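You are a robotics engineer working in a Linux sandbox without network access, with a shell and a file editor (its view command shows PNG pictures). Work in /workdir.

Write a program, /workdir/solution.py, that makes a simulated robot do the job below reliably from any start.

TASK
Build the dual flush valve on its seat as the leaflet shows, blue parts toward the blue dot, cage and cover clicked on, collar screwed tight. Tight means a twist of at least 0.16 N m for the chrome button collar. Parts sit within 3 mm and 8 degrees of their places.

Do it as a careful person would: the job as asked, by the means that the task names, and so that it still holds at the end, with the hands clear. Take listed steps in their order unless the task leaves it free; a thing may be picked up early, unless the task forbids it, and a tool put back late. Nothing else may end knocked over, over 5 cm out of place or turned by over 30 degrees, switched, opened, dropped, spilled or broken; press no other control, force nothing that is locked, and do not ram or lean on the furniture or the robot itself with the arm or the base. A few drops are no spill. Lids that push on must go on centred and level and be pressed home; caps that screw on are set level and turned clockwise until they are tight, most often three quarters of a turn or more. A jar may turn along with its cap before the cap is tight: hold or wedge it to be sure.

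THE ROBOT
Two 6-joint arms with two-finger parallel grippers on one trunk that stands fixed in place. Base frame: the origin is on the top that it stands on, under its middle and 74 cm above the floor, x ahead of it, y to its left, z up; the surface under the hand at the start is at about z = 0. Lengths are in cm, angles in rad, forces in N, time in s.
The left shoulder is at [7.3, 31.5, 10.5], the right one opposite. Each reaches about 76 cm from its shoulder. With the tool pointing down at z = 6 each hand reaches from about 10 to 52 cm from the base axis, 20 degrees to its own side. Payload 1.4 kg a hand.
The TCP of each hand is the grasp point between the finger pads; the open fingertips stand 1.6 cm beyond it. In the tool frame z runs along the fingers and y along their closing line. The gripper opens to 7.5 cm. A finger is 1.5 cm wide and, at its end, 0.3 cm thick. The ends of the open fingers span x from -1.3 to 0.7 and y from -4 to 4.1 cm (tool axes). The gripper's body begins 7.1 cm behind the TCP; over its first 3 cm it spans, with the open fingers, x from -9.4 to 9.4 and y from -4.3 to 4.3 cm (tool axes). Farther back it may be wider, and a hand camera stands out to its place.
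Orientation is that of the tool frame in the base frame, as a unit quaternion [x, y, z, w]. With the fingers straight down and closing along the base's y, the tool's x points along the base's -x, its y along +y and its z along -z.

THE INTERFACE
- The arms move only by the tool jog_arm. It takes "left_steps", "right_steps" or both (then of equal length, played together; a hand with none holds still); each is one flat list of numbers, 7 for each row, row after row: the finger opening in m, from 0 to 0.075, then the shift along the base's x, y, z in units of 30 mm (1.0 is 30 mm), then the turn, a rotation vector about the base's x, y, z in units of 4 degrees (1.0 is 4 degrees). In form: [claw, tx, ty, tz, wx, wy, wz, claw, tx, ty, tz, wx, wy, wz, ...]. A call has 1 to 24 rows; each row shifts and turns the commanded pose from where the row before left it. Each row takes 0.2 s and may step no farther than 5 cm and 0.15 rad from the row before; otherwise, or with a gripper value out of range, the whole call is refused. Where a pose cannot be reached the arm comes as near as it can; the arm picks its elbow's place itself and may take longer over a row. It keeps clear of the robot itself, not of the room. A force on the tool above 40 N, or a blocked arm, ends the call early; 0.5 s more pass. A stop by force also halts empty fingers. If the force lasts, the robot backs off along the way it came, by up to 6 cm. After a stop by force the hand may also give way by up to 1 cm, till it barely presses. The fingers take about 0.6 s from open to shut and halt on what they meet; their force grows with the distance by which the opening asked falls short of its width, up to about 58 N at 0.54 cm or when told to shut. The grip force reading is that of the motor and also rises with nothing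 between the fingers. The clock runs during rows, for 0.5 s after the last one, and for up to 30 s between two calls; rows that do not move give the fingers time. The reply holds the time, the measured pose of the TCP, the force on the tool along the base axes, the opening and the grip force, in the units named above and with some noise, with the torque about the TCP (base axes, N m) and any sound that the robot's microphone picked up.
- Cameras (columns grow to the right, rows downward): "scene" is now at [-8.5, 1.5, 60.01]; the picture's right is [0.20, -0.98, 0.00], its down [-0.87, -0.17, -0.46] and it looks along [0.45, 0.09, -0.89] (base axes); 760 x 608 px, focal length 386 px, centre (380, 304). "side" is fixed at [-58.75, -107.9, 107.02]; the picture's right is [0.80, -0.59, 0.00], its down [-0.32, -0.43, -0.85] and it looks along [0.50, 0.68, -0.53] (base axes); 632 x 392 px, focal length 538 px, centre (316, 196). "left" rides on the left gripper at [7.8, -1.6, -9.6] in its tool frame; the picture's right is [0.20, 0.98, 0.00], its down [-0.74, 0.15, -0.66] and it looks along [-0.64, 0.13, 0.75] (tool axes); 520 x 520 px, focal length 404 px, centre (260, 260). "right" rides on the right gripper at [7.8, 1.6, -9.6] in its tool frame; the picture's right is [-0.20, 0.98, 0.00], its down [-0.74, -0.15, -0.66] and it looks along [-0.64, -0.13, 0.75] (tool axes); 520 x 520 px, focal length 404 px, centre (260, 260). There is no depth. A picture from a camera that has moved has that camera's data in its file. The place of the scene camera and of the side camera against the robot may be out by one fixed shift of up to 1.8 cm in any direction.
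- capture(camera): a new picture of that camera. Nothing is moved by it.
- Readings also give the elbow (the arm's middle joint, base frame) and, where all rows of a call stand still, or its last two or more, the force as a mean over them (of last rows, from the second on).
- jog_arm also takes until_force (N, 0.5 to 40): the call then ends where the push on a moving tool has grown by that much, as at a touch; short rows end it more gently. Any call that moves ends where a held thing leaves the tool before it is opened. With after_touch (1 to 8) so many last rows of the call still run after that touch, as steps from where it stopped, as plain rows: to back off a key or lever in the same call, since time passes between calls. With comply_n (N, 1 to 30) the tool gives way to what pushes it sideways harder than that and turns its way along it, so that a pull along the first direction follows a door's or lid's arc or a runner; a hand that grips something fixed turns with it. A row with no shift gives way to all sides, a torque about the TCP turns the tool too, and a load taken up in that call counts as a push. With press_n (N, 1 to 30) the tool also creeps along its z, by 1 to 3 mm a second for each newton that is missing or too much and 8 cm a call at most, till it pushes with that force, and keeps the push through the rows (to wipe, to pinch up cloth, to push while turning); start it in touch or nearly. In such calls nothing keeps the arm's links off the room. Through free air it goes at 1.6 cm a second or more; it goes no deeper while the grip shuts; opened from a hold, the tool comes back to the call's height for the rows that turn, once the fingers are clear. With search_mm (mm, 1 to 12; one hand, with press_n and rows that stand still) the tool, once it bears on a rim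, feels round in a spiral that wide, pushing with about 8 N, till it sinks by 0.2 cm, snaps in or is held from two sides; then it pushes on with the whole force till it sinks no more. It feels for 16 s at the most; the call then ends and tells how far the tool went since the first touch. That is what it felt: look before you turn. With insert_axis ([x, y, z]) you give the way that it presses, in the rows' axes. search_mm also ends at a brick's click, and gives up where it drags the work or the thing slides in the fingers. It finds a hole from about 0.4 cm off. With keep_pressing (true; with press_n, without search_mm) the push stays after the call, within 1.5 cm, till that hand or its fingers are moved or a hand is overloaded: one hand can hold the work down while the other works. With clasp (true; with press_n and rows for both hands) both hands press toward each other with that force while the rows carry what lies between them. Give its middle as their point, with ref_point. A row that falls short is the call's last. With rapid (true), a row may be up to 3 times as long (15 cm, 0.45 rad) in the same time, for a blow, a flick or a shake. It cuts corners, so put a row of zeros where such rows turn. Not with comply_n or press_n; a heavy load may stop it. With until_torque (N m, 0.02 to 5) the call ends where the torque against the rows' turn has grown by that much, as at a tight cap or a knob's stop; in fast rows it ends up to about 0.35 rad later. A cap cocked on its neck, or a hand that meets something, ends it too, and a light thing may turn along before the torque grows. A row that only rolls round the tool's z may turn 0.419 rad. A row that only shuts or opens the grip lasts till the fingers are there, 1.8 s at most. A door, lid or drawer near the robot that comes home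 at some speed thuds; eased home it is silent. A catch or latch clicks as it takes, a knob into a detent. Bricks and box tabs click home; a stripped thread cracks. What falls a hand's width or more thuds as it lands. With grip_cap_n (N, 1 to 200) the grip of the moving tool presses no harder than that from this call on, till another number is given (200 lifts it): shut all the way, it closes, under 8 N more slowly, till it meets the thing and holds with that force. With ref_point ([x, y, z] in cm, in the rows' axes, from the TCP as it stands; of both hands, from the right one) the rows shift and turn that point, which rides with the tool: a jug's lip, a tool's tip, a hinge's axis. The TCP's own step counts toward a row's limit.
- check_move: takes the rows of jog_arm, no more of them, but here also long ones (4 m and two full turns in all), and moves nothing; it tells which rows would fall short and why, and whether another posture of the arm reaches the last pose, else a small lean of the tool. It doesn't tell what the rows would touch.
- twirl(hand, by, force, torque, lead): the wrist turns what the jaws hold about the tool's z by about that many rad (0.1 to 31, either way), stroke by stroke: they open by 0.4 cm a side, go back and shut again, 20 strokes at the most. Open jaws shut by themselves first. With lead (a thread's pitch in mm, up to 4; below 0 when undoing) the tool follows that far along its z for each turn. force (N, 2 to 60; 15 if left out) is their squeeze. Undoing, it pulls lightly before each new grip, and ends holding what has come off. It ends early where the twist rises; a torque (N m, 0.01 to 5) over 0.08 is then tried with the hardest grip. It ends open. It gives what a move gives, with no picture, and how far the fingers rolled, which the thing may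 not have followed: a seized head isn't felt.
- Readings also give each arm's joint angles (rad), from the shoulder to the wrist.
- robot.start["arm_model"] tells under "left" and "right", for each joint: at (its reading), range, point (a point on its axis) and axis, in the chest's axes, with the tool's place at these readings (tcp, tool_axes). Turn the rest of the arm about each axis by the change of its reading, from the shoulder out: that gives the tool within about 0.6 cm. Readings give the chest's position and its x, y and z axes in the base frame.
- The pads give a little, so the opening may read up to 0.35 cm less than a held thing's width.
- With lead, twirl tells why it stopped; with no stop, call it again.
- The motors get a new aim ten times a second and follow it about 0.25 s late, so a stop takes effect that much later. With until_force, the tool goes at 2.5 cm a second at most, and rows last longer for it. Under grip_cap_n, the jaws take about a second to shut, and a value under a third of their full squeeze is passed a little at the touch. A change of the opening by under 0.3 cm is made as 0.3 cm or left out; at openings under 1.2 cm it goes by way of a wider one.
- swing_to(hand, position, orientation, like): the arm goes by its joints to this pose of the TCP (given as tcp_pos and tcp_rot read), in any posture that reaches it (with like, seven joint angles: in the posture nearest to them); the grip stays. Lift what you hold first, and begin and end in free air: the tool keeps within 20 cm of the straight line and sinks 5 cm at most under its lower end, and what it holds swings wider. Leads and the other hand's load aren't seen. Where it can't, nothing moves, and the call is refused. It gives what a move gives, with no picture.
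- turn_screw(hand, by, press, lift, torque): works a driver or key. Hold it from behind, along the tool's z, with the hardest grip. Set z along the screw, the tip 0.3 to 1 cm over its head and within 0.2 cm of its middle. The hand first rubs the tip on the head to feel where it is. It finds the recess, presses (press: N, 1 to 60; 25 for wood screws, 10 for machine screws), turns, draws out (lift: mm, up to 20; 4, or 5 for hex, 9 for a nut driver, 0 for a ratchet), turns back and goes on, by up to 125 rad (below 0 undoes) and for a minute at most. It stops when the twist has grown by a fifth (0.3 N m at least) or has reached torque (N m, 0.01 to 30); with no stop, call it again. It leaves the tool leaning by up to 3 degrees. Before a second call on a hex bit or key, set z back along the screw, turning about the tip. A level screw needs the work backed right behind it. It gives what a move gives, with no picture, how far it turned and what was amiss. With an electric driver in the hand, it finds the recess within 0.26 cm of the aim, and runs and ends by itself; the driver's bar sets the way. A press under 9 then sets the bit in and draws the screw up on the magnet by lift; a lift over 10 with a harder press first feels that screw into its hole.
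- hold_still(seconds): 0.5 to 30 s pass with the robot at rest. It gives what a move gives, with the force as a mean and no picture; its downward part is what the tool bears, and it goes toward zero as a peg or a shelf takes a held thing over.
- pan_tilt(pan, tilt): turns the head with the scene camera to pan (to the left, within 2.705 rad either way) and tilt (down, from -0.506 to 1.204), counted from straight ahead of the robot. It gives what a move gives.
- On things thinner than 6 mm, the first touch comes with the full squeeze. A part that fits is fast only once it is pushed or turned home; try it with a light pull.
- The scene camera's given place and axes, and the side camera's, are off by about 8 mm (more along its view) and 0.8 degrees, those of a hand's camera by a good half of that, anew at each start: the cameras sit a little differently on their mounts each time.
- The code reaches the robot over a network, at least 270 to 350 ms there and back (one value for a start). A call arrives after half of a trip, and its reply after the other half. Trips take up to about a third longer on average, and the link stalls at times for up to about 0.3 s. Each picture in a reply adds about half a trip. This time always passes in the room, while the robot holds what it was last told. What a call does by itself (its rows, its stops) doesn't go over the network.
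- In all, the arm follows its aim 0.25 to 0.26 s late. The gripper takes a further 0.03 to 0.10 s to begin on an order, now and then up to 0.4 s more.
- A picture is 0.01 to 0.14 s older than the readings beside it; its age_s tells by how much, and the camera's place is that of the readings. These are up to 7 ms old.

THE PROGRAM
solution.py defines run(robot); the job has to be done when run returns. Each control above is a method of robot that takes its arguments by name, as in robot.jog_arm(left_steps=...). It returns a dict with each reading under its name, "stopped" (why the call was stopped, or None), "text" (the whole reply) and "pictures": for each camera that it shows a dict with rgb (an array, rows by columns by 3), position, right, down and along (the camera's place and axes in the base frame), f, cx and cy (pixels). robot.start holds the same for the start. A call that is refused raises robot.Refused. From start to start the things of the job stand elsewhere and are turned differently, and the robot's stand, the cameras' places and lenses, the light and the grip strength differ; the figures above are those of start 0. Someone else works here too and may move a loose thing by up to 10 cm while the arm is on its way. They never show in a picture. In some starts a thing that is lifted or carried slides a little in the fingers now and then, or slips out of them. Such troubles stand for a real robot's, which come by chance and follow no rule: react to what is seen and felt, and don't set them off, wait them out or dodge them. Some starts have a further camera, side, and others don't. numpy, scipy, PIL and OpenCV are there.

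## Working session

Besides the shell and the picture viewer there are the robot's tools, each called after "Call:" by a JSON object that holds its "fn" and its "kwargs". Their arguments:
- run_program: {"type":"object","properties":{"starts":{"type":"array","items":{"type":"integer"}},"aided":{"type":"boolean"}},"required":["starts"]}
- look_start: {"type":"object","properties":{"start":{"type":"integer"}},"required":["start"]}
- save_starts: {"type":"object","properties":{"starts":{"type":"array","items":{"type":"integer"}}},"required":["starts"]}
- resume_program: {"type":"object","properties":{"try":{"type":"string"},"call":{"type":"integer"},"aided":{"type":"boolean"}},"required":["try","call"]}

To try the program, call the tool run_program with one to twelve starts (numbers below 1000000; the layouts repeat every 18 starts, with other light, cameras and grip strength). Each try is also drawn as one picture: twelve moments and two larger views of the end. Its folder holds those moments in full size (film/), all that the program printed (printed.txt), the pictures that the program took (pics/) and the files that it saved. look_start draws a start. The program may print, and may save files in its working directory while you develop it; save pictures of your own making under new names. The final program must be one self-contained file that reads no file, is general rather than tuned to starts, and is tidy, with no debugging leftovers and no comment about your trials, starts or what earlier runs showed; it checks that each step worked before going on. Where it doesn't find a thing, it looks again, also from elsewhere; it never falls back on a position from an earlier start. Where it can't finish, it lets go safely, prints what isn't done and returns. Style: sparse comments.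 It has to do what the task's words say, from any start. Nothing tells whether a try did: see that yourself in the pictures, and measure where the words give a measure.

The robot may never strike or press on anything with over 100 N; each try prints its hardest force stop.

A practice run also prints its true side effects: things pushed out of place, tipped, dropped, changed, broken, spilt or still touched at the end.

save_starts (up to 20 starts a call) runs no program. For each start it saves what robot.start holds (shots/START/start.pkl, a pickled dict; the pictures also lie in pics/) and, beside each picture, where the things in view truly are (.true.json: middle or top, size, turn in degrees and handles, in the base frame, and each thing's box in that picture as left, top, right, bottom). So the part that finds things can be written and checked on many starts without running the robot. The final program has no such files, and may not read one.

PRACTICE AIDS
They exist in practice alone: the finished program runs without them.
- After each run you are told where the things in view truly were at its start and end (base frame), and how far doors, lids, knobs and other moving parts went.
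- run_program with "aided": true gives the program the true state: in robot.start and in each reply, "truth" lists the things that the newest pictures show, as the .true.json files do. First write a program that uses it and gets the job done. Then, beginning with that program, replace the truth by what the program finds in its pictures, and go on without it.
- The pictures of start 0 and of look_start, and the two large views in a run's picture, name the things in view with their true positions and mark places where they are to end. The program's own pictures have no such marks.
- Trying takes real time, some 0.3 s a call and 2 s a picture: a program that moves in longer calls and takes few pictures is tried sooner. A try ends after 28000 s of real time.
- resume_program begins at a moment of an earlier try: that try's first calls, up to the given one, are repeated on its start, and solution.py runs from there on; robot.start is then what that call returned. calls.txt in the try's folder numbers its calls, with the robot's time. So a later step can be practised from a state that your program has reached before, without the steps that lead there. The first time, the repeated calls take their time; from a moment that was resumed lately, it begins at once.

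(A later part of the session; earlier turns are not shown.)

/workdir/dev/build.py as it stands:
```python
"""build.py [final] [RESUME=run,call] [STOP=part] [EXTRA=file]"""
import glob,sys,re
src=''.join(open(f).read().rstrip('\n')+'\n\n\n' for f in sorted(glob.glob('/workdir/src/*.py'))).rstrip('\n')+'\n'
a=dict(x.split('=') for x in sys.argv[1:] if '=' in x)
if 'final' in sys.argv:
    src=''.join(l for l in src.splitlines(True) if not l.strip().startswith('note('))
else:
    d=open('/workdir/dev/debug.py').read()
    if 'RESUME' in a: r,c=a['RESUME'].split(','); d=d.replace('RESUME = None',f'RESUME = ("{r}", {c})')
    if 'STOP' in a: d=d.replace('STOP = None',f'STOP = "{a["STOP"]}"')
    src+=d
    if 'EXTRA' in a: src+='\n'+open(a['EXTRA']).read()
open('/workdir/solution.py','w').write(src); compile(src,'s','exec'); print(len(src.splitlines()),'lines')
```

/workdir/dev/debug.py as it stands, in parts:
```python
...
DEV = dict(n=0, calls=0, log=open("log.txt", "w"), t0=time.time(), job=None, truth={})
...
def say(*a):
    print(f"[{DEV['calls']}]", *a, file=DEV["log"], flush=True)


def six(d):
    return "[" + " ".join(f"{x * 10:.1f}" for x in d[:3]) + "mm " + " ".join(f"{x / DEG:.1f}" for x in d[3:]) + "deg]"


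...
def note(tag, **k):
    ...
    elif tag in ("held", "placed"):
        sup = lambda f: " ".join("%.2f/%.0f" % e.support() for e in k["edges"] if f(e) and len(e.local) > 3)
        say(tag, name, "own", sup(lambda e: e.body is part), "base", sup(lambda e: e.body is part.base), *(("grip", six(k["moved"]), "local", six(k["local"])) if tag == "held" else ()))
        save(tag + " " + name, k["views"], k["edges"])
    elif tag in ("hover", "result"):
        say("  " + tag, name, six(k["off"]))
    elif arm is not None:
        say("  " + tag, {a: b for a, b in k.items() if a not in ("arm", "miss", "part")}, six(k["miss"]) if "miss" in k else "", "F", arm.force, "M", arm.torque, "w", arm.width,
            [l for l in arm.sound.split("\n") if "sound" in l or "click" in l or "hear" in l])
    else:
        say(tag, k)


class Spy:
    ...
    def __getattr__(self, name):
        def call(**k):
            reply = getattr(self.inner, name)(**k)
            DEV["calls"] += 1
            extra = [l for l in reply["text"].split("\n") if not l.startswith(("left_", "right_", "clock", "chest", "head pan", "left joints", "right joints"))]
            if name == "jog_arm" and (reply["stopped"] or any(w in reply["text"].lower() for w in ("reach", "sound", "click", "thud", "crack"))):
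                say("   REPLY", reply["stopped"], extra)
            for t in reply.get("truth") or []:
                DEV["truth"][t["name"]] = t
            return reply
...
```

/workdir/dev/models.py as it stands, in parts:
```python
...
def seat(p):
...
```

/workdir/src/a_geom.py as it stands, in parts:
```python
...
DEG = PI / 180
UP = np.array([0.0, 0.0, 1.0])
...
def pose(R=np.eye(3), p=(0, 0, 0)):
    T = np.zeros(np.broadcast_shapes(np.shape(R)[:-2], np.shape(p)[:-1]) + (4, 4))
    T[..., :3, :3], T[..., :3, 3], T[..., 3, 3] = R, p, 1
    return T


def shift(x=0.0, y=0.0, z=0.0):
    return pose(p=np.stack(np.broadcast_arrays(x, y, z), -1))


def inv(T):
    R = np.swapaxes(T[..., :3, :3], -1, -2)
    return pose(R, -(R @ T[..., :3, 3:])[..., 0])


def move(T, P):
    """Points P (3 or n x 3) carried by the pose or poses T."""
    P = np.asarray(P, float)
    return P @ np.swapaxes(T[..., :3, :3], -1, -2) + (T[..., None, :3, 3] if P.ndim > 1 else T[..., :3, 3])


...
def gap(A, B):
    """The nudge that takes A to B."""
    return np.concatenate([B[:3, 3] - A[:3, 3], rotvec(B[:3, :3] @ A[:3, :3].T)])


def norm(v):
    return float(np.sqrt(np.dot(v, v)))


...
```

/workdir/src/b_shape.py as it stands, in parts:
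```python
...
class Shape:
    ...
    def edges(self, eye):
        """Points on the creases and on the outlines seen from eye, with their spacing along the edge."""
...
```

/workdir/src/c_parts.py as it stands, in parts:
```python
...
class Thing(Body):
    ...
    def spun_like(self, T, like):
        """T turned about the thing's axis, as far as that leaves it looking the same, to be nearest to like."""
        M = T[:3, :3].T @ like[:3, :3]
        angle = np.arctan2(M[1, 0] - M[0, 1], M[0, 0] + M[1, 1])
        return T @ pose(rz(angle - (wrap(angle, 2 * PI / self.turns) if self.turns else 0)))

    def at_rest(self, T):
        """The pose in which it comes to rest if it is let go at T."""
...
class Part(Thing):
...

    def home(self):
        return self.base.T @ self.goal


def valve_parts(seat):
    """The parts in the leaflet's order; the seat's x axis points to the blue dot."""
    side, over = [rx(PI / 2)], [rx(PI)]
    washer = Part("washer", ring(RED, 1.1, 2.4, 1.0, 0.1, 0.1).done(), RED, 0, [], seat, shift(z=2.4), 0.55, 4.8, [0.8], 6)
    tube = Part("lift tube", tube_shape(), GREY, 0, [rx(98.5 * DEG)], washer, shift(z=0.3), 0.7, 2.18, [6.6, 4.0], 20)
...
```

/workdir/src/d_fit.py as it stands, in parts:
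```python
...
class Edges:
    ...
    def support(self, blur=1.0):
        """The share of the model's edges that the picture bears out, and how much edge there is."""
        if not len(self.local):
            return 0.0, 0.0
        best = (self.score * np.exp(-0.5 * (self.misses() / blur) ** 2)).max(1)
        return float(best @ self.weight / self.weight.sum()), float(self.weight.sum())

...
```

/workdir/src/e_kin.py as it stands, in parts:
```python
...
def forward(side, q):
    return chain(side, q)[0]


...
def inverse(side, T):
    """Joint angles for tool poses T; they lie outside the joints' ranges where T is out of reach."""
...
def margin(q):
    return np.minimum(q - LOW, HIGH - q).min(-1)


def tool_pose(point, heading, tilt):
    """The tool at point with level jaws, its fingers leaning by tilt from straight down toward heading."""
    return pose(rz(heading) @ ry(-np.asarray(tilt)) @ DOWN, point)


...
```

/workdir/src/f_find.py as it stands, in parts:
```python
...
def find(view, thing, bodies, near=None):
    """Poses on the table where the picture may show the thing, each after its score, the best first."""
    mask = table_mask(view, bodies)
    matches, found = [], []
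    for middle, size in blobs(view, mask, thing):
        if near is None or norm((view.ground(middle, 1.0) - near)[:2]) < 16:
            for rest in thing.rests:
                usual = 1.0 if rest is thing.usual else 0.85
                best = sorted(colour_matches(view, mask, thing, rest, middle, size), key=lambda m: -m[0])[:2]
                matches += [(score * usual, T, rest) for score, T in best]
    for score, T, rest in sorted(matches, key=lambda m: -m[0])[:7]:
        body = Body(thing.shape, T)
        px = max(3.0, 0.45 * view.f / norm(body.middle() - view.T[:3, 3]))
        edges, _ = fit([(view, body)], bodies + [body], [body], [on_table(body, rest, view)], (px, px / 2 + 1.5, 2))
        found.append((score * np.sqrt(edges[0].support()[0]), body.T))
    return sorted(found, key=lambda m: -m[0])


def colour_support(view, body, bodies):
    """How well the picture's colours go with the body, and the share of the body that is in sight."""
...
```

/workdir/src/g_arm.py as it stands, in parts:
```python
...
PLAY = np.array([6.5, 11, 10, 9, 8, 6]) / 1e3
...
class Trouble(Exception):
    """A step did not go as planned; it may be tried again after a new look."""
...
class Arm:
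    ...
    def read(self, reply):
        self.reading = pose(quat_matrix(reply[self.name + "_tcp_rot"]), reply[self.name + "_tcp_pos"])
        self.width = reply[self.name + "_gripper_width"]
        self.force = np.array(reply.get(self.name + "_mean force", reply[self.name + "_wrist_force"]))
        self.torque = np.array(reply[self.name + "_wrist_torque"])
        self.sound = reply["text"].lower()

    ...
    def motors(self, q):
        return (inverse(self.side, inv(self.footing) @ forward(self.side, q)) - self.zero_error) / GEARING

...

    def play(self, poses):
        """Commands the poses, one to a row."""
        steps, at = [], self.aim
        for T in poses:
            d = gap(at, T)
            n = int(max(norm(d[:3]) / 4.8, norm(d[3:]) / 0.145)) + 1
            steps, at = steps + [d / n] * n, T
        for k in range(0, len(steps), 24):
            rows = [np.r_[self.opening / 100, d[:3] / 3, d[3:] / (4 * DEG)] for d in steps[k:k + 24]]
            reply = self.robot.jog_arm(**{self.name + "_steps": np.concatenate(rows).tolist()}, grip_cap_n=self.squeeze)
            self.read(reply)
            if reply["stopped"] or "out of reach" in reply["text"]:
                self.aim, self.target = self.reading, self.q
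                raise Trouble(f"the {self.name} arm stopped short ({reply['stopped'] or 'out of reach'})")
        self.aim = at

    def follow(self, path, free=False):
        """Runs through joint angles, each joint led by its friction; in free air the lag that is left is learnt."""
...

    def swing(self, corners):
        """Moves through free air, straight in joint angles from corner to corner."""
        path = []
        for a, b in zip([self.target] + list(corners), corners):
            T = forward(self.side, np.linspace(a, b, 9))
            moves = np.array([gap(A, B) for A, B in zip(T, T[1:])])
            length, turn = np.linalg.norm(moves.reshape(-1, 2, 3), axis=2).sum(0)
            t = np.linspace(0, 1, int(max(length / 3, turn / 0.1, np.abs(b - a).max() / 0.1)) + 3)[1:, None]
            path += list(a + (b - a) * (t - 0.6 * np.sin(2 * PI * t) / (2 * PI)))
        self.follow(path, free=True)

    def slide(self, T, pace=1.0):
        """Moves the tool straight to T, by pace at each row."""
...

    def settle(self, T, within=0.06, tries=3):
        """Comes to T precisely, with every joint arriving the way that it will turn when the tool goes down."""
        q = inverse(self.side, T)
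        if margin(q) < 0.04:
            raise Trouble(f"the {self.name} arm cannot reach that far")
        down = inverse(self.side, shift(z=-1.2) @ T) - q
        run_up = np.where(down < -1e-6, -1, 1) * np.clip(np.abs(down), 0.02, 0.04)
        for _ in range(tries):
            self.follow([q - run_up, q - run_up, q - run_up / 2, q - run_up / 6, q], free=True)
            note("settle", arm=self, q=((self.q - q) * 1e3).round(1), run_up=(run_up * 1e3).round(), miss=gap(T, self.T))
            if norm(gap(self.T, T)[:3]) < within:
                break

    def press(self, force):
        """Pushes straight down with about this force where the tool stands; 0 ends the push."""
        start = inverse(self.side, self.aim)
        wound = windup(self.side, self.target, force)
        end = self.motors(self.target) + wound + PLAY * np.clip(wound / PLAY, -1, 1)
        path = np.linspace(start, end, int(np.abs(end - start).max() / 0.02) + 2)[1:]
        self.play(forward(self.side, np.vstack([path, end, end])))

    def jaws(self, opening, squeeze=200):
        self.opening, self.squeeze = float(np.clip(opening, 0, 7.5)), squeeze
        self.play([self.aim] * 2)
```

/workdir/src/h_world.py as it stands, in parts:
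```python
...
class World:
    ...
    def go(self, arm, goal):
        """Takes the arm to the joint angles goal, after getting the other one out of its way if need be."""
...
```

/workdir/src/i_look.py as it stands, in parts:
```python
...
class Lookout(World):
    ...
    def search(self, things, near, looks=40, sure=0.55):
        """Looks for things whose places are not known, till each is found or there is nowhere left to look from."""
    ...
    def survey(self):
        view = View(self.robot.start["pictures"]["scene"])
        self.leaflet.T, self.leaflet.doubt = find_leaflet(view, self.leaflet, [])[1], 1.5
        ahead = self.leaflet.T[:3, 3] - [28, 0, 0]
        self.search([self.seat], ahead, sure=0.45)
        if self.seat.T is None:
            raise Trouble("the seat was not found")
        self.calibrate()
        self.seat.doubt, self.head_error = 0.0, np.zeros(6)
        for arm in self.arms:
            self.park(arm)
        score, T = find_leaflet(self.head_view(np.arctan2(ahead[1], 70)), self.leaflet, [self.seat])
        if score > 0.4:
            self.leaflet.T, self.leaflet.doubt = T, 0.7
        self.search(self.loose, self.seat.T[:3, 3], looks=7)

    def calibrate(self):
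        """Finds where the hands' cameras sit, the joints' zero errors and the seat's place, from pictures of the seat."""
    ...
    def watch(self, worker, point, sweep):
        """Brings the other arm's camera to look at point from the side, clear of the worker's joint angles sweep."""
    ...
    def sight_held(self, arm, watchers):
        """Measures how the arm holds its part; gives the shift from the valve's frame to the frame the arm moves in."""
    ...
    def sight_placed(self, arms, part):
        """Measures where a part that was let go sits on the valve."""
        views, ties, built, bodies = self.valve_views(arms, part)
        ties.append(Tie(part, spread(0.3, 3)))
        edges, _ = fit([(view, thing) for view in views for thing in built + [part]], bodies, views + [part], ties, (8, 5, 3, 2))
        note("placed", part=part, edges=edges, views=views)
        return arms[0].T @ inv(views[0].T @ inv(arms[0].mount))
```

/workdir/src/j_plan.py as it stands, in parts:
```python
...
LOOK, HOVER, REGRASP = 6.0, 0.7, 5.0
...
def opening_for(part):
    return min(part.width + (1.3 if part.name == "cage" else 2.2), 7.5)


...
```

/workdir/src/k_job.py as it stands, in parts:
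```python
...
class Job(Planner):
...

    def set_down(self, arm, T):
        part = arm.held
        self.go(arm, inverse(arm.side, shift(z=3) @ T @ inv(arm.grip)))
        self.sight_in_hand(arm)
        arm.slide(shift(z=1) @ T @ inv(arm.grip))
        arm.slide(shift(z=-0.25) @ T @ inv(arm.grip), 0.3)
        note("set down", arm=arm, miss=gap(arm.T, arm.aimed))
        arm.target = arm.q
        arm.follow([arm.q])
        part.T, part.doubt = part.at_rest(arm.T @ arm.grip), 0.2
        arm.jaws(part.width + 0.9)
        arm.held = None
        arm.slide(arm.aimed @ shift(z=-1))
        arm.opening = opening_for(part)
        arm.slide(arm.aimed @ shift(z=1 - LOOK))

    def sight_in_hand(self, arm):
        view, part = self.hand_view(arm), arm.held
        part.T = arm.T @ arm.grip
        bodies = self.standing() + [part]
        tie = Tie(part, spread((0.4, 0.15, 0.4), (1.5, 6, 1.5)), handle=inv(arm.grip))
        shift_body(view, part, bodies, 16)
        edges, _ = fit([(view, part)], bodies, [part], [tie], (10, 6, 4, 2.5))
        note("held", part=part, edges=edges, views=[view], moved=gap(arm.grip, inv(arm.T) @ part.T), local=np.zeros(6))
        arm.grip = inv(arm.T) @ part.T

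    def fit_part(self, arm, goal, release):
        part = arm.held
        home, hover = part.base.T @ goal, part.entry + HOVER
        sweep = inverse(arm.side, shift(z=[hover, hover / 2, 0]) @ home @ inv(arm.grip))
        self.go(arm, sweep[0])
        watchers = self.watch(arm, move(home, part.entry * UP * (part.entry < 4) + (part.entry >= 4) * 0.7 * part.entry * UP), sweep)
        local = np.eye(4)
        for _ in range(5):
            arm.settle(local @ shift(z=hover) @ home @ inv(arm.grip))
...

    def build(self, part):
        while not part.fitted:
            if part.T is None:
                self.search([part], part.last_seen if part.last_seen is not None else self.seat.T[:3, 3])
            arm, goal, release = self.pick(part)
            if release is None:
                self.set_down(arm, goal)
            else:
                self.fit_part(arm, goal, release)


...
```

```bash
cd /workdir && cat runs/014_start0/log.txt | cut -c1-200
```

```text
[61] B zero rows
[62] [5.5, -9.2, 6.0, 1.1, 1.2, 2.2] [-2.3 -0.2 0.5mm -0.0 -0.1 -0.2deg]
[63] [6.9, -8.8, 6.0, 1.6, 3.4, 3.4] [-2.4 -0.2 0.4mm 0.1 -0.1 -0.2deg]
[64] [6.9, -8.8, 6.0, 1.6, 3.4, 3.4] [-2.4 -0.2 0.4mm 0.1 -0.1 -0.2deg]
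[65] [7.2, -9.1, 6.2, 1.7, 3.5, 3.6] [-2.5 -0.2 0.4mm 0.1 -0.1 -0.2deg]
[66] [7.2, -9.1, 6.2, 1.7, 3.5, 3.6] [-2.5 -0.2 0.4mm 0.1 -0.1 -0.2deg]
[67] [7.2, -9.2, 6.7, 1.3, 3.5, 3.6] [-2.5 -0.2 0.3mm 0.1 -0.1 -0.2deg]
[67] A repeat
[69] [1.3, -8.6, 14.5, -2.7, 2.4, 0.4] [-2.5 1.4 -1.9mm 0.2 0.1 -0.0deg] | [1.7, -8.4, 14.7, -3.1, 2.5, 0.7]
[71] [-6.0, -10.4, 12.3, -3.0, -3.0, -8.6] [-1.5 2.4 -0.9mm -0.0 -0.0 -0.2deg] | [-6.0, -10.5, 13.2, -3.8, -3.0, -8.6]
[73] [2.8, -5.1, 10.1, -4.0, 3.6, 1.3] [-1.3 0.5 -1.5mm 0.2 -0.0 -0.0deg] | [2.8, -5.1, 10.6, -4.4, 3.6, 1.3]
[75] [-1.9, -7.7, 10.9, -4.0, -2.1, -6.6] [-1.4 1.2 -1.1mm -0.0 -0.0 -0.3deg] | [-1.7, -8.0, 11.6, -4.3, -2.0, -6.4]
[77] [-0.8, -6.7, 11.6, -4.8, 0.7, -1.9] [-1.3 1.1 -1.5mm 0.1 -0.0 -0.0deg] | [0.1, -6.2, 11.0, -4.0, 2.8, -1.2]
[79] [-0.6, -13.7, 15.7, -3.6, 1.8, 0.0] [-2.5 1.9 -1.0mm 0.0 -0.1 0.1deg] | [-1.0, -12.4, 14.7, -2.2, 0.9, -0.1]
[81] [-2.9, -2.9, 12.4, -6.7, 1.7, 0.3] [-0.6 1.5 -2.6mm 0.2 0.1 0.2deg] | [-2.9, -2.9, 12.4, -6.7, 1.7, 0.3]
[83] [-7.0, -4.4, 5.1, -0.0, -4.3, -11.3] [-0.5 2.1 -0.4mm -0.0 0.1 -0.3deg] | [-7.1, -5.0, 6.4, -0.7, -4.4, -11.5]
[85] [-8.3, -11.8, 10.0, -0.1, -4.9, -6.7] [-1.6 2.7 0.0mm -0.2 -0.0 0.0deg] | [-8.3, -11.9, 10.8, -0.9, -4.9, -6.7]
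[87] [-2.9, -6.6, 9.8, -3.0, 0.6, 0.3] [-1.1 1.5 -1.1mm 0.0 -0.0 0.2deg] | [-3.2, -5.3, 8.9, -1.6, -0.2, 0.2]
[89] [-4.6, -15.2, 16.0, -5.4, -0.8, -5.6] [-1.9 2.5 -0.7mm -0.1 -0.2 -0.1deg] | [-4.6, -15.3, 16.4, -5.8, -0.8, -5.7]
[91] [-3.1, -11.2, 11.4, -1.1, 2.8, -2.3] [-1.7 2.5 -0.5mm 0.2 -0.1 0.1deg] | [-3.1, -11.2, 11.8, -1.5, 2.8, -2.3]
[91] C increments
[92] [-2.0, -14.3, 17.0, -3.4, 1.0, -1.1]
[93] [-2.7, -14.8, 15.8, -3.6, -0.6, -1.8]
[94] [-2.6, -14.7, 17.6, -7.3, -2.0, -1.9]
[95] [-5.8, -16.2, 19.7, -7.4, -3.2, -5.0]
[96] [-5.1, -16.7, 17.9, -5.3, -0.5, -2.9]
[97] [-3.4, -12.0, 16.2, -5.7, -1.7, -5.1]
[98] [-4.5, -15.2, 17.8, -7.8, -2.4, -4.5]
[99] [-7.7, -18.6, 20.6, -9.2, -4.8, -7.7]
[100] [-1.7, -8.1, 19.0, -8.9, 4.4, -0.4]
[101] [-1.4, -10.5, 17.8, -7.9, 1.2, 0.1]
[101] D many zero rows
[102] [19.6, 11.7, 36.5, -26.1, 22.2, 19.1] [-2.0 -1.4 -12.2mm 1.4 0.6 0.3deg]
[103] [19.8, 11.3, 37.6, -26.9, 22.3, 19.3] [-2.1 -1.4 -12.4mm 1.4 0.6 0.3deg]
[104] [19.4, 11.9, 38.8, -28.6, 22.1, 18.9] [-1.9 -1.4 -12.8mm 1.4 0.6 0.3deg]
[105] [18.7, 13.5, 37.6, -27.2, 21.4, 20.4] [-1.9 -1.4 -12.9mm 1.4 0.7 0.4deg]
[106] [18.9, 13.1, 38.7, -27.9, 21.5, 20.5] [-2.0 -1.4 -13.1mm 1.4 0.7 0.4deg]
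[107] [18.9, 13.1, 39.1, -28.3, 21.5, 20.5] [-2.0 -1.4 -13.2mm 1.4 0.7 0.4deg]
[107] clock: 268.2
left_tcp_pos: [28.12, 16.56, 13.5]
left_tcp_rot: [0.134, 0.981, -0.015, 0.14]
left_wrist_force: [0.0, 0.0, 0.5]
left_mean force: [-0.17, 0.37, 0.43]
left_wrist_torque: [-0.03, 0.06, -0.04]
left_gripper_width: 7.5
left_finger_force: 0.0
left_joint angles: [0.557, -0.14, 0.0, 1.902, 1.108, 1.658, 0.272]
left_elbow: [4.58, 30.89, 36.58]
right_tcp_pos: [33.96, -40.64, 26.71]
right_tcp_rot: [0.167, 0.961, -0.05, 0.214]
right_wrist_force: [1.0, 0.0, -0.8]
right_mean force: [0.45, -0.42, 0.26]
right_wrist_torque: [0.02, -0.02, 0.05]
right_gripper_width: 7.5
right_finger_force: 0.1
right_joint angles: [-0.347, 0.009, 0.0, 1.243, 1.449, 1.595, -0.009]
right_elbow: [8.1, -30.79, 36.9]
left joints allow a turn about the tool's z of: [2.443, -1.745]
chest position: [0.01, -0.01, 10.49]
chest axes: [[1.0, 0.0, 0.0], [0.0, 1.0, 0.0], [0.0, 0.0, 1.0]]
head pan, tilt: [-0.901, 1.03]
```

```bash
cd /workdir && cat > dev/ex9.py <<'E'
def run(robot):
    job = Job(Spy(robot)); job.survey()
    arm = job.arms[0]
    T = tool_pose(job.seat.T[:3, 3] + [0, 0, 15], -0.3, 0.3); q = inverse(arm.side, T)
    job.go(arm, q)
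    down = inverse(arm.side, shift(z=-1.2) @ T) - q
    run_up = np.where(down < 0, -1, 1) * np.clip(np.abs(down), 0.02, 0.04)
    say(down)
    for mode in ["press"] * 5 + ["one"] * 5 + ["many"] * 5:
        arm.follow([q - run_up, q - run_up, q - run_up / 2, q - run_up / 6, q])
        A = arm.T
        if mode == "press":
            r = job.robot.jog_arm(left_steps=[0.075, 0, 0, 0, 0, 0, 0] * 1, press_n=3, insert_axis=[0, 0, -1])
            arm.read(r)
            if DEV["calls"] < 65: say(r["text"])
            say(mode, six(gap(T, A)), "->", six(gap(A, arm.T)), r["clock"])
            arm.aim = shift(z=gap(A, arm.T)[2]) @ arm.aim; arm.target = arm.q
        else:
            arm.slide(shift(z=-1.0) @ T, 1.5 if mode == "one" else 0.1)
            say(mode, six(gap(T, A)), "->", six(gap(A, arm.T)))
        arm.slide(shift(z=1) @ T)
E
python3 dev/build.py RESUME=013_start0,60 EXTRA=dev/ex9.py
```

```text
1927 lines
```

Call:
{"fn": "resume_program", "kwargs": {"try": "013_start0", "call": 60}}

```text
start 0: the program ran to its end; ended at 257 s after 46 calls; force stops 0; side effects: none; picture: runs/015_start0/film.png
truly, at the start (base frame, cm): red valve washer middle [21.2, 47.9, 0.5], turned -165.0 degrees; grey lift tube middle [39.7, 27.7, 3.9], turned 123.0 degrees; blue float middle [15.9, 6.0, 2.1], turned -40.0 degrees; green float middle [14.7, 19.5, 1.3], turned 11.0 degrees; blue push rod middle [22.3, -4.6, 2.5], turned -90.0 degrees; blue dotted button middle [20.5, 39.5, 1.1], turned 121.0 degrees; green push rod middle [22.3, -8.8, 2.5], turned -90.0 degrees; green dotted button middle [31.3, -0.9, 1.1], turned 161.0 degrees; valve cage middle [47.7, -20.1, 3.1], turned -129.0 degrees; grey valve cover middle [38.1, 49.5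, 1.2], turned -151.0 degrees; chrome button collar middle [3.4, 10.0, 1.7], turned 144.0 degrees
truly, at the end (base frame, cm): red valve washer middle [21.2, 47.9, 0.5], turned -165.0 degrees; grey lift tube middle [39.7, 27.7, 3.9], turned 123.0 degrees; blue float middle [15.9, 6.0, 2.1], turned -40.0 degrees; green float middle [14.7, 19.5, 1.3], turned 11.0 degrees; blue push rod middle [22.3, -4.6, 2.5], turned -90.0 degrees; blue dotted button middle [20.5, 39.5, 1.1], turned 121.0 degrees; green push rod middle [22.3, -8.8, 2.5], turned -90.0 degrees; green dotted button middle [31.3, -0.9, 1.1], turned 161.0 degrees; valve cage middle [47.7, -20.1, 3.1], turned -129.0 degrees; grey valve cover middle [38.1, 49.5, 1.2], turned -151.0 degrees; chrome button collar middle [3.4, 10.0, 1.7], turned 144.0 degrees; valve leaflet middle [57.9, 24.6, 13.3], turned -89.0 degrees
```

```bash
cd /workdir && cat runs/015_start0/log.txt | cut -c1-200
```

```text
[61] [ 0.   -0.    0.05 -0.05  0.    0.  ]
[63] clock: 178.8
left_tcp_pos: [28.25, 16.71, 14.63]
left_tcp_rot: [0.134, 0.979, -0.026, 0.148]
left_wrist_force: [1.7, 0.0, 1.0]
left_wrist_torque: [0.0, 0.03, -0.03]
left_gripper_width: 7.5
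left_finger_force: 0.0
left_joint angles: [0.538, -0.155, 0.0, 1.874, 1.127, 1.637, 0.255]
left_elbow: [4.19, 31.09, 36.61]
right_tcp_pos: [34.08, -40.71, 26.69]
right_tcp_rot: [0.167, 0.961, -0.05, 0.214]
right_wrist_force: [0.9, -1.2, 1.2]
right_wrist_torque: [0.03, -0.01, 0.03]
right_gripper_width: 7.5
right_finger_force: 0.0
right_joint angles: [-0.349, 0.014, 0.0, 1.239, 1.447, 1.595, -0.009]
right_elbow: [8.2, -30.79, 36.91]
left joints allow a turn about the tool's z of: [2.443, -1.92]
chest position: [0.01, -0.01, 10.49]
chest axes: [[1.0, 0.0, 0.0], [0.0, 1.0, 0.0], [0.0, 0.0, 1.0]]
head pan, tilt: [-0.901, 1.03]
[63] press [-0.8 0.0 0.0mm 0.0 -0.1 0.2deg] -> [0.0 0.0 -1.8mm 0.0 0.0 0.0deg] 178.8
[66] press [0.8 0.6 -0.2mm -0.2 0.0 0.0deg] -> [0.1 0.1 -1.4mm 0.0 0.0 0.0deg] 183.4
[69] press [0.5 0.9 -1.0mm -0.1 0.0 0.2deg] -> [-0.2 0.1 -1.0mm 0.0 0.0 0.0deg] 187.9
[72] press [-0.0 1.2 -2.3mm -0.0 0.1 -0.1deg] -> [0.2 0.8 -0.9mm -0.1 0.0 0.1deg] 192.4
[75] press [0.1 1.3 -2.3mm 0.1 -0.0 -0.2deg] -> [-0.8 -0.8 -1.9mm 0.0 0.1 -0.0deg] 197.0
[78] one [-0.5 -0.0 -2.1mm 0.1 0.2 -0.0deg] -> [-1.1 1.8 -10.4mm -0.1 -0.1 0.1deg]
[81] one [0.2 1.9 -3.0mm 0.0 -0.0 0.2deg] -> [-0.6 0.2 -9.9mm -0.1 -0.2 -0.0deg]
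[84] one [-0.7 1.9 -3.1mm -0.1 0.1 0.2deg] -> [0.4 0.1 -9.6mm -0.1 -0.1 -0.0deg]
[87] one [0.1 1.3 -2.0mm -0.1 0.1 0.1deg] -> [-1.0 0.5 -11.0mm 0.0 0.0 0.0deg]
[90] one [0.1 1.3 -2.0mm -0.1 0.1 0.1deg] -> [0.3 0.3 -10.2mm -0.2 -0.3 0.2deg]
[93] many [-0.2 1.6 -2.6mm -0.1 0.1 0.2deg] -> [-1.6 0.3 -9.9mm 0.0 0.0 -0.1deg]
[96] many [0.2 3.0 -1.9mm 0.2 -0.0 0.1deg] -> [-0.9 -0.5 -11.4mm -0.2 -0.1 -0.2deg]
[99] many [-0.6 2.1 -1.8mm 0.0 -0.0 0.1deg] -> [-1.1 0.8 -10.8mm -0.1 -0.1 -0.0deg]
[102] many [-0.8 1.5 -3.0mm 0.1 0.1 -0.0deg] -> [0.5 1.0 -9.4mm -0.3 -0.3 0.2deg]
[105] many [-1.3 2.6 -3.1mm 0.1 -0.0 0.3deg] -> [-0.4 -0.2 -8.9mm -0.1 -0.2 -0.0deg]
```

```bash
cd /workdir && cat > dev/ex9.py <<'E'
def run(robot):
    job = Job(Spy(robot)); job.survey()
    arm = job.arms[0]
    T = tool_pose(job.seat.T[:3, 3] + [0, 0, 15], -0.3, 0.3); q = inverse(arm.side, T)
    job.go(arm, q)
    down = inverse(arm.side, shift(z=-1.2) @ T) - q
    run_up = np.where(down < 0, -1, 1) * np.clip(np.abs(down), 0.02, 0.04)
    for n, f in [(6, 3)] * 6 + [(12, 3)] * 4 + [(6, 8)] * 4:
        arm.follow([q - run_up, q - run_up, q - run_up / 2, q - run_up / 6, q], free=True)
        A = arm.T
        r = job.robot.jog_arm(left_steps=[0.075, 0, 0, 0, 0, 0, 0] * n, press_n=f, insert_axis=[0, 0, -1])
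        arm.read(r)
        say(n, f, six(gap(T, A)), "->", six(gap(A, arm.T)), r["clock"], [l for l in r["text"].split("\n") if not l.startswith(("left", "right", "chest", "head", "clock"))])
        B = arm.T
        arm.play([arm.aim] * 3); say("      rest", six(gap(B, arm.T)))
        arm.aim = shift(z=gap(A, arm.T)[2]) @ arm.aim; arm.target = arm.q
        arm.slide(shift(z=1) @ T)
E
python3 dev/build.py RESUME=013_start0,60 EXTRA=dev/ex9.py
```

```text
1923 lines
```

Call:
{"fn": "resume_program", "kwargs": {"try": "013_start0", "call": 60}}

```text
start 0: the program ran to its end; ended at 283 s after 57 calls; force stops 0; side effects: none; picture: runs/016_start0/film.png
truly, at the start (base frame, cm): red valve washer middle [21.2, 47.9, 0.5], turned -165.0 degrees; grey lift tube middle [39.7, 27.7, 3.9], turned 123.0 degrees; blue float middle [15.9, 6.0, 2.1], turned -40.0 degrees; green float middle [14.7, 19.5, 1.3], turned 11.0 degrees; blue push rod middle [22.3, -4.6, 2.5], turned -90.0 degrees; blue dotted button middle [20.5, 39.5, 1.1], turned 121.0 degrees; green push rod middle [22.3, -8.8, 2.5], turned -90.0 degrees; green dotted button middle [31.3, -0.9, 1.1], turned 161.0 degrees; valve cage middle [47.7, -20.1, 3.1], turned -129.0 degrees; grey valve cover middle [38.1, 49.5, 1.2], turned -151.0 degrees; chrome button collar middle [3.4, 10.0, 1.7], turned 144.0 degrees
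truly, at the end (base frame, cm): red valve washer middle [21.2, 47.9, 0.5], turned -165.0 degrees; grey lift tube middle [39.7, 27.7, 3.9], turned 123.0 degrees; blue float middle [15.9, 6.0, 2.1], turned -40.0 degrees; green float middle [14.7, 19.5, 1.3], turned 11.0 degrees; blue push rod middle [22.3, -4.6, 2.5], turned -90.0 degrees; blue dotted button middle [20.5, 39.5, 1.1], turned 121.0 degrees; green push rod middle [22.3, -8.8, 2.5], turned -90.0 degrees; green dotted button middle [31.3, -0.9, 1.1], turned 161.0 degrees; valve cage middle [47.7, -20.1, 3.1], turned -129.0 degrees; grey valve cover middle [38.1, 49.5, 1.2], turned -151.0 degrees; chrome button collar middle [3.4, 10.0, 1.7], turned 144.0 degrees; valve leaflet middle [57.9, 24.6, 13.3], turned -89.0 degrees
```

```bash
cd /workdir && cat runs/016_start0/log.txt | cut -c1-200
```

```text
[63] 6 3 [-0.5 0.2 0.3mm -0.1 -0.0 -0.2deg] -> [0.2 -0.1 -17.0mm -0.0 -0.2 0.0deg] 179.8 []
[64]       rest [-0.1 0.1 0.0mm 0.0 0.1 -0.0deg]
[67] 6 3 [-0.0 0.7 -0.3mm -0.1 0.2 -0.1deg] -> [-1.0 -0.3 -17.4mm 0.0 0.0 0.0deg] 187.0 []
[68]       rest [-0.1 -0.1 -0.0mm 0.0 0.0 0.0deg]
[71] 6 3 [-1.8 1.2 -0.5mm -0.0 0.1 -0.2deg] -> [-0.2 -0.8 -17.6mm -0.1 0.0 -0.0deg] 194.2 []
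[72]       rest [-0.0 0.1 0.0mm -0.0 -0.0 -0.0deg]
[75] 6 3 [-0.6 -0.2 -0.5mm -0.2 -0.0 -0.1deg] -> [-0.8 -0.2 -17.2mm 0.0 0.0 0.0deg] 201.4 []
[76]       rest [-0.1 -0.0 -0.1mm 0.0 0.0 0.0deg]
[79] 6 3 [-0.9 -0.3 0.3mm -0.3 -0.2 -0.3deg] -> [-0.2 -0.0 -17.7mm 0.1 0.1 0.0deg] 208.6 []
[80]       rest [-0.1 0.1 -0.0mm 0.0 0.0 -0.0deg]
[83] 6 3 [-0.1 -0.5 1.1mm -0.1 -0.1 -0.3deg] -> [-0.5 -0.0 -17.6mm 0.0 -0.1 0.0deg] 215.7 []
[84]       rest [0.0 0.0 -0.1mm 0.0 0.0 0.0deg]
[87] 12 3 [-1.0 0.4 0.1mm -0.2 -0.5 0.0deg] -> [-0.6 -0.7 -35.4mm -0.1 0.1 -0.0deg] 224.1 []
[88]       rest [0.0 0.0 0.0mm 0.0 0.0 0.0deg]
[91] 12 3 [-0.5 0.8 0.9mm -0.2 -0.1 -0.2deg] -> [-0.2 0.2 -35.6mm -0.0 -0.2 0.1deg] 232.9 []
[92]       rest [-0.1 -0.0 -0.0mm 0.0 0.0 0.0deg]
[95] 12 3 [-0.4 1.3 -0.2mm -0.3 -0.2 0.1deg] -> [-1.0 -0.6 -37.0mm -0.1 0.1 -0.1deg] 241.8 []
[96]       rest [-0.1 0.1 -0.1mm 0.0 0.0 -0.0deg]
[99] 12 3 [-0.7 0.9 1.8mm -0.3 -0.3 -0.1deg] -> [-0.6 -0.2 -36.4mm 0.0 0.1 0.0deg] 250.6 []
[100]       rest [0.0 0.0 0.0mm 0.0 0.0 0.0deg]
[103] 6 8 [0.2 0.5 0.7mm -0.1 -0.6 -0.1deg] -> [-0.2 0.3 -19.6mm 0.0 0.0 0.0deg] 258.2 []
[104]       rest [0.0 0.0 0.0mm 0.0 0.0 0.0deg]
[107] 6 8 [-0.2 -0.0 0.8mm -0.2 -0.6 0.0deg] -> [-0.1 -0.1 -20.1mm 0.0 0.0 0.0deg] 265.5 []
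[108]       rest [-0.1 -0.0 -0.0mm 0.0 -0.0 -0.1deg]
[111] 6 8 [0.7 0.4 2.4mm -0.3 -0.3 -0.2deg] -> [-0.3 -0.5 -20.4mm 0.0 0.0 -0.1deg] 272.6 []
[112]       rest [-0.7 0.2 -0.9mm 0.1 0.1 0.0deg]
[115] 6 8 [0.5 -0.2 1.1mm -0.1 -0.2 -0.1deg] -> [-0.3 -0.4 -20.3mm 0.0 0.0 0.0deg] 279.8 []
[116]       rest [-0.0 0.1 -0.1mm -0.0 0.0 -0.0deg]
```

```bash
cd /workdir && cat > dev/cat.py <<'E'
import sys,glob,cv2,numpy as np
run=sys.argv[1]; ims=[]
for c in sys.argv[2:]:
    for f in sorted(glob.glob(f'/workdir/runs/{run}/o{int(c):04d}_*.jpg')): ims.append(cv2.imread(f))
tiles=[]
for im in ims: tiles+=[im[:,k:k+780] for k in range(0,im.shape[1],780)]
while len(tiles)%2: tiles.append(np.zeros_like(tiles[0]))
cv2.imwrite('/workdir/v/a.jpg',np.vstack([np.hstack(tiles[k:k+2]) for k in range(0,len(tiles),2)]),[cv2.IMWRITE_JPEG_QUALITY,85])
E
python3 dev/cat.py 013_start0 184 229
```

```text
(no output)
```

View /workdir/v/a.jpg

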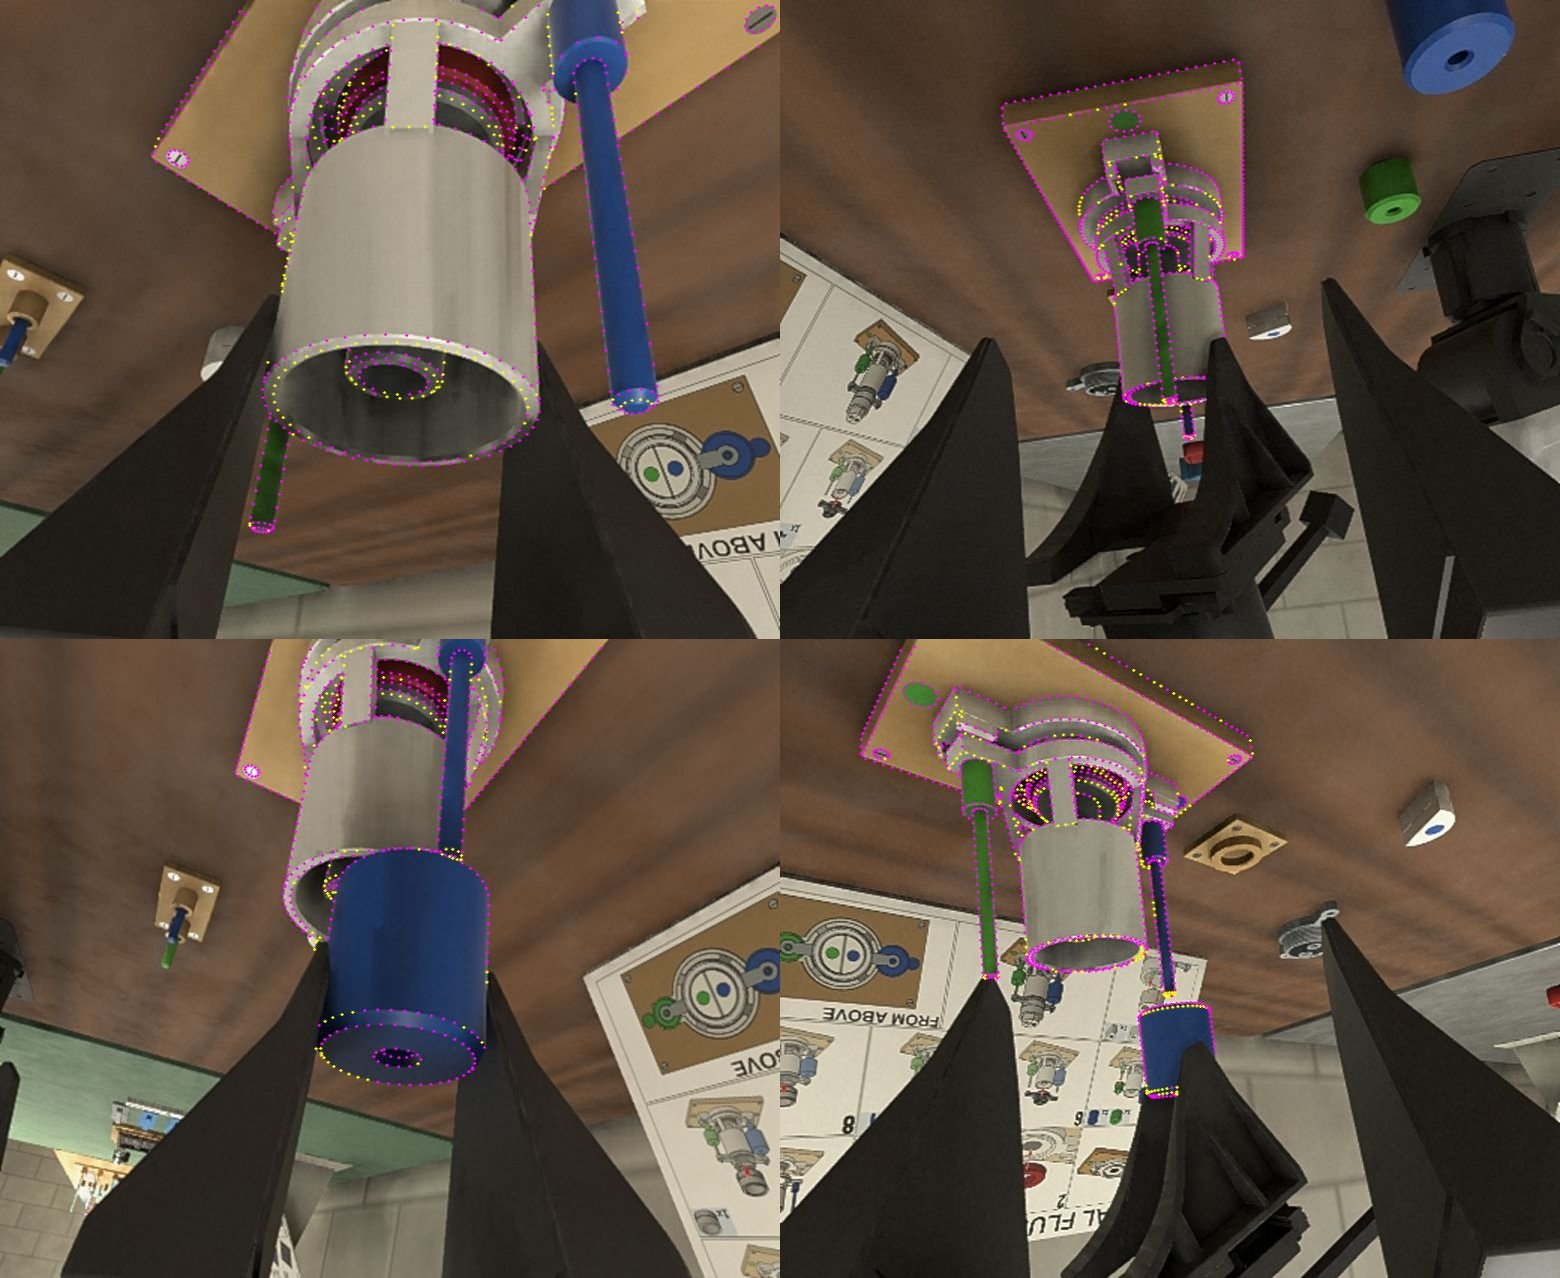

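```bash
cd /workdir && cat > dev/sub.py <<'E'
def sub(p,a,b):
    p='/workdir/'+p; s=open(p).read(); assert s.count(a)==1,(p,s.count(a),a); open(p,'w').write(s.replace(a,b))
def between(p,a,b,new):
    p='/workdir/'+p; s=open(p).read(); i=s.index(a); j=s.index(b,i) if b else len(s); open(p,'w').write(s[:i]+new+s[j:])
E
python3 - <<'E'
exec(open('/workdir/dev/sub.py').read())
between('src/g_arm.py','    def play(self, poses):','    def swing(','''    def jog(self, steps, **modes):
        rows = [np.r_[self.opening / 100, d[:3] / 3, d[3:] / (4 * DEG)] for d in steps]
        reply = self.robot.jog_arm(**{self.name + "_steps": np.concatenate(rows).tolist()}, grip_cap_n=self.squeeze, **modes)
        self.read(reply)
        return reply

    def play(self, poses):
        """Commands the poses, one to a row."""
        steps, at = [], self.aim
        for T in poses:
            d = gap(at, T)
            n = int(max(norm(d[:3]) / 4.8, norm(d[3:]) / 0.145)) + 1
            steps, at = steps + [d / n] * n, T
        for k in range(0, len(steps), 24):
            reply = self.jog(steps[k:k + 24])
            if reply["stopped"] or "out of reach" in reply["text"]:
                self.aim, self.target = self.reading, self.q
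                raise Trouble(f"the {self.name} arm stopped short ({reply['stopped'] or 'out of reach'})")
        self.aim = at

    def follow(self, path, free=False):
        """Runs through joint angles, each joint led by its friction; in free air the lag that is left is learnt."""
        path = np.asarray(path)
        lead = PLAY * np.clip(np.diff(np.vstack([self.target, path]), axis=0) / 3e-4, -1, 1)
        commands = self.motors(path) + lead
        self.play(forward(self.side, np.vstack([commands, commands[-1]])))
        self.target = path[-1]
        if free:
            miss, travel = self.q - path[-1], path[-1] - path[max(len(path) - 5, 0)]
            share = 1.0 if np.abs(miss).max() > 0.03 else 0.45 * (travel * lead[-1] > 0.009 * PLAY)
            self.aim = forward(self.side, commands[-1] + share * miss)

''')
between('src/g_arm.py','    def settle(self','    def press(','''    def settle(self, T, within):
        """Brings the held part to T precisely, every joint arriving the way that it will turn when the tool goes down."""
        tool = T @ inv(self.grip)
        q = inverse(self.side, tool)
        if margin(q) < 0.04:
            raise Trouble(f"the {self.name} arm cannot reach that far")
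        down = inverse(self.side, shift(z=-0.6) @ tool) - q
        run_up = np.where(down < -1e-6, -1, 1) * np.clip(np.abs(down), 0.012, 0.03)
        for attempt in range(12):
            self.follow([q - run_up, q - run_up, q - run_up / 2, q - run_up / 6, q], free=True)
            note("settle", arm=self, q=((self.q - q) * 1e3).round(1), run_up=(run_up * 1e3).round(), miss=gap(T, self.T @ self.grip))
            if self.held.misses_by(self.T @ self.grip, T) < within * (0.85 + 0.04 * attempt):
                break

    def sink(self, depth, down=-UP, force=3, **modes):
        """Lets the tool creep down by depth, or till it bears on something with force; gives how far it went."""
        start, gone = self.reading, 0.0
        while gone < depth - 0.12:
            rows = int(np.clip((depth - gone) / 0.32 + 0.3, 1, 24))
            reply = self.jog(np.zeros((rows, 6)), press_n=force, insert_axis=list(down), **modes)
            before, gone = gone, gap(start, self.reading)[:3] @ down
            note("sink", arm=self, rows=rows, gone=round(float(gone), 2), miss=gap(start, self.reading), text=reply["stopped"])
            if modes or gone - before < 0.3 * rows - 0.24 - 0.03 * rows:
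                break
        self.aim, self.target = pose(p=gap(start, self.reading)[:3]) @ self.aim, self.q
        return gone

''')
sub('src/c_parts.py','''    def home(self):
        return self.base.T @ self.goal
''','''    def home(self):
        return self.base.T @ self.goal

    def misses_by(self, T, goal):
        """About how far sideways the part's rim at T is from where it is at goal, after sinking."""
        d = gap(T, goal)
        return norm(np.r_[d[:2], 2.5 * d[3:5], 0.7 * self.shape.radius * d[5] * (self.turns > 0)])
''')
between('src/k_job.py','    def set_down(','    def sight_in_hand','''    def set_down(self, arm, T):
        part = arm.held
        self.go(arm, inverse(arm.side, shift(z=3) @ T @ inv(arm.grip)))
        self.sight_in_hand(arm)
        arm.slide(shift(z=2.8) @ T @ inv(arm.grip))
        arm.slide(shift(z=1.5) @ T @ inv(arm.grip), 0.5)
        arm.sink(2.6, force=2)
        note("set down", arm=arm, miss=gap(T, arm.T @ arm.grip))
        part.T, part.doubt = part.at_rest(arm.T @ arm.grip), 0.2
        arm.jaws(part.width + 0.9)
        arm.held = None
        arm.slide(arm.aimed @ shift(z=-1))
        arm.opening = opening_for(part)
        arm.slide(arm.aimed @ shift(z=1 - LOOK))

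''')
between('src/k_job.py','    def fit_part(','    def build(','''    def line_up(self, arm, watchers, home, height, within):
        """Holds the part over its home at about this height; gives the true height and the way down."""
        part = arm.held
        for attempt in range(5):
            local = self.sight_held(arm, watchers)
            goal = (part.spun_like(home, part.T) if part.turns == 0 else home) @ shift(z=height)
            note("hover", part=part, off=gap(goal, part.T))
            if attempt == 4 or attempt and part.misses_by(part.T, goal) < within * (1.2 + 0.15 * attempt):
                return move(inv(home), part.T[:3, 3])[2], -(local @ home)[:3, 2]
            arm.settle(local @ goal, within)

    def fit_part(self, arm, goal, release):
        part = arm.held
        home, hover = part.base.T @ goal, part.entry + HOVER
        sweep = inverse(arm.side, home @ shift(z=[hover, hover / 2, 0]) @ inv(arm.grip))
        self.go(arm, sweep[0])
        watchers = self.watch(arm, move(home, part.entry * UP * (part.entry < 4) + (part.entry >= 4) * 0.7 * part.entry * UP), sweep)
        if part.name == "cage":
            height, down = self.line_up(arm, watchers, home, hover, 0.15)
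            arm.sink(height - 1.8, down)
            hover = 0.55 + HOVER
        for attempt in range(3):
            height, down = self.line_up(arm, watchers, home, hover, 0.06)
            height -= arm.sink(height - release + 0.4 * (release == 0), down)
            self.sight_held(arm, watchers)
            note("hover", part=part, off=gap(home, part.T))
            if height > max(release + 0.2, 0.35):
                height -= arm.sink(1.0, down, force=5, search_mm=3)
                self.sight_held(arm, watchers)
                note("hover", part=part, off=gap(home, part.T))
            if height < max(release + 0.2, 0.35) or part.name == "collar":
                break
            arm.slide(shift(z=hover - height) @ arm.aimed, 0.5)
        else:
            raise SystemExit
        if part.push:
            for force in (8, 14, 20, 26, 32):
                arm.press(force)
                note("pressed", arm=arm, force=force, miss=gap(arm.aimed, arm.T))
                if "click" in arm.sound:
                    break
            arm.press(0)
        if part.name == "collar":
            raise SystemExit
        arm.jaws(part.width + 0.7)
        arm.held = None
        part.T = home
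        arm.slide(shift(z=max(part.entry + HOVER, 2.5) - height) @ arm.aimed)
        self.sight_placed([arm] + watchers, part)
        note("result", part=part, off=gap(part.spun_like(home, part.T), part.T))
        part.fitted, part.doubt = True, 0.0

''')
sub('src/f_find.py','''        found.append((score * np.sqrt(edges[0].support()[0]), body.T))''','''        score = max(score, np.sqrt(score * 0.9 * colour_support(view, body, bodies)[0]))
        found.append((score * np.sqrt(edges[0].support()[0]), body.T))''')
sub('src/i_look.py','''        self.search(self.loose, self.seat.T[:3, 3], looks=7)
''','''        self.search(self.loose, self.seat.T[:3, 3], looks=7)
        self.robot.pan_tilt(pan=float(np.arctan2(self.seat.T[1, 3], self.seat.T[0, 3] + 14)), tilt=1.03)
''')
sub('dev/debug.py','''[l for l in arm.sound.split("\\n") if "sound" in l or "click" in l or "hear" in l])''','''[l for l in arm.sound.split("\\n") if not l.startswith(("left", "right", "clock", "chest", "head pan"))] or "")''')
sub('dev/debug.py','''any(w in reply["text"].lower() for w in ("reach", "sound", "click", "thud", "crack"))''','''any(w in reply["text"].lower() for w in ("reach", "heard"))''')
E
cat > dev/lg.sh <<'E'
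#!/bin/bash
# lg.sh run [from call]
grep -v "settle\|\] search" /workdir/runs/$1/log.txt | awk -v c=${2:-0} '{n=$1; gsub(/[][]/,"",n); if (n+0>=c || $1 !~ /^\[/) print}' | sed "s/np.float64//g; s/array//g; s/ M \[[^]]*\]//; s/, 'text': None//" | cut -c1-${3:-230}
E
chmod +x dev/lg.sh; python3 dev/build.py
```

```text
1942 lines
```

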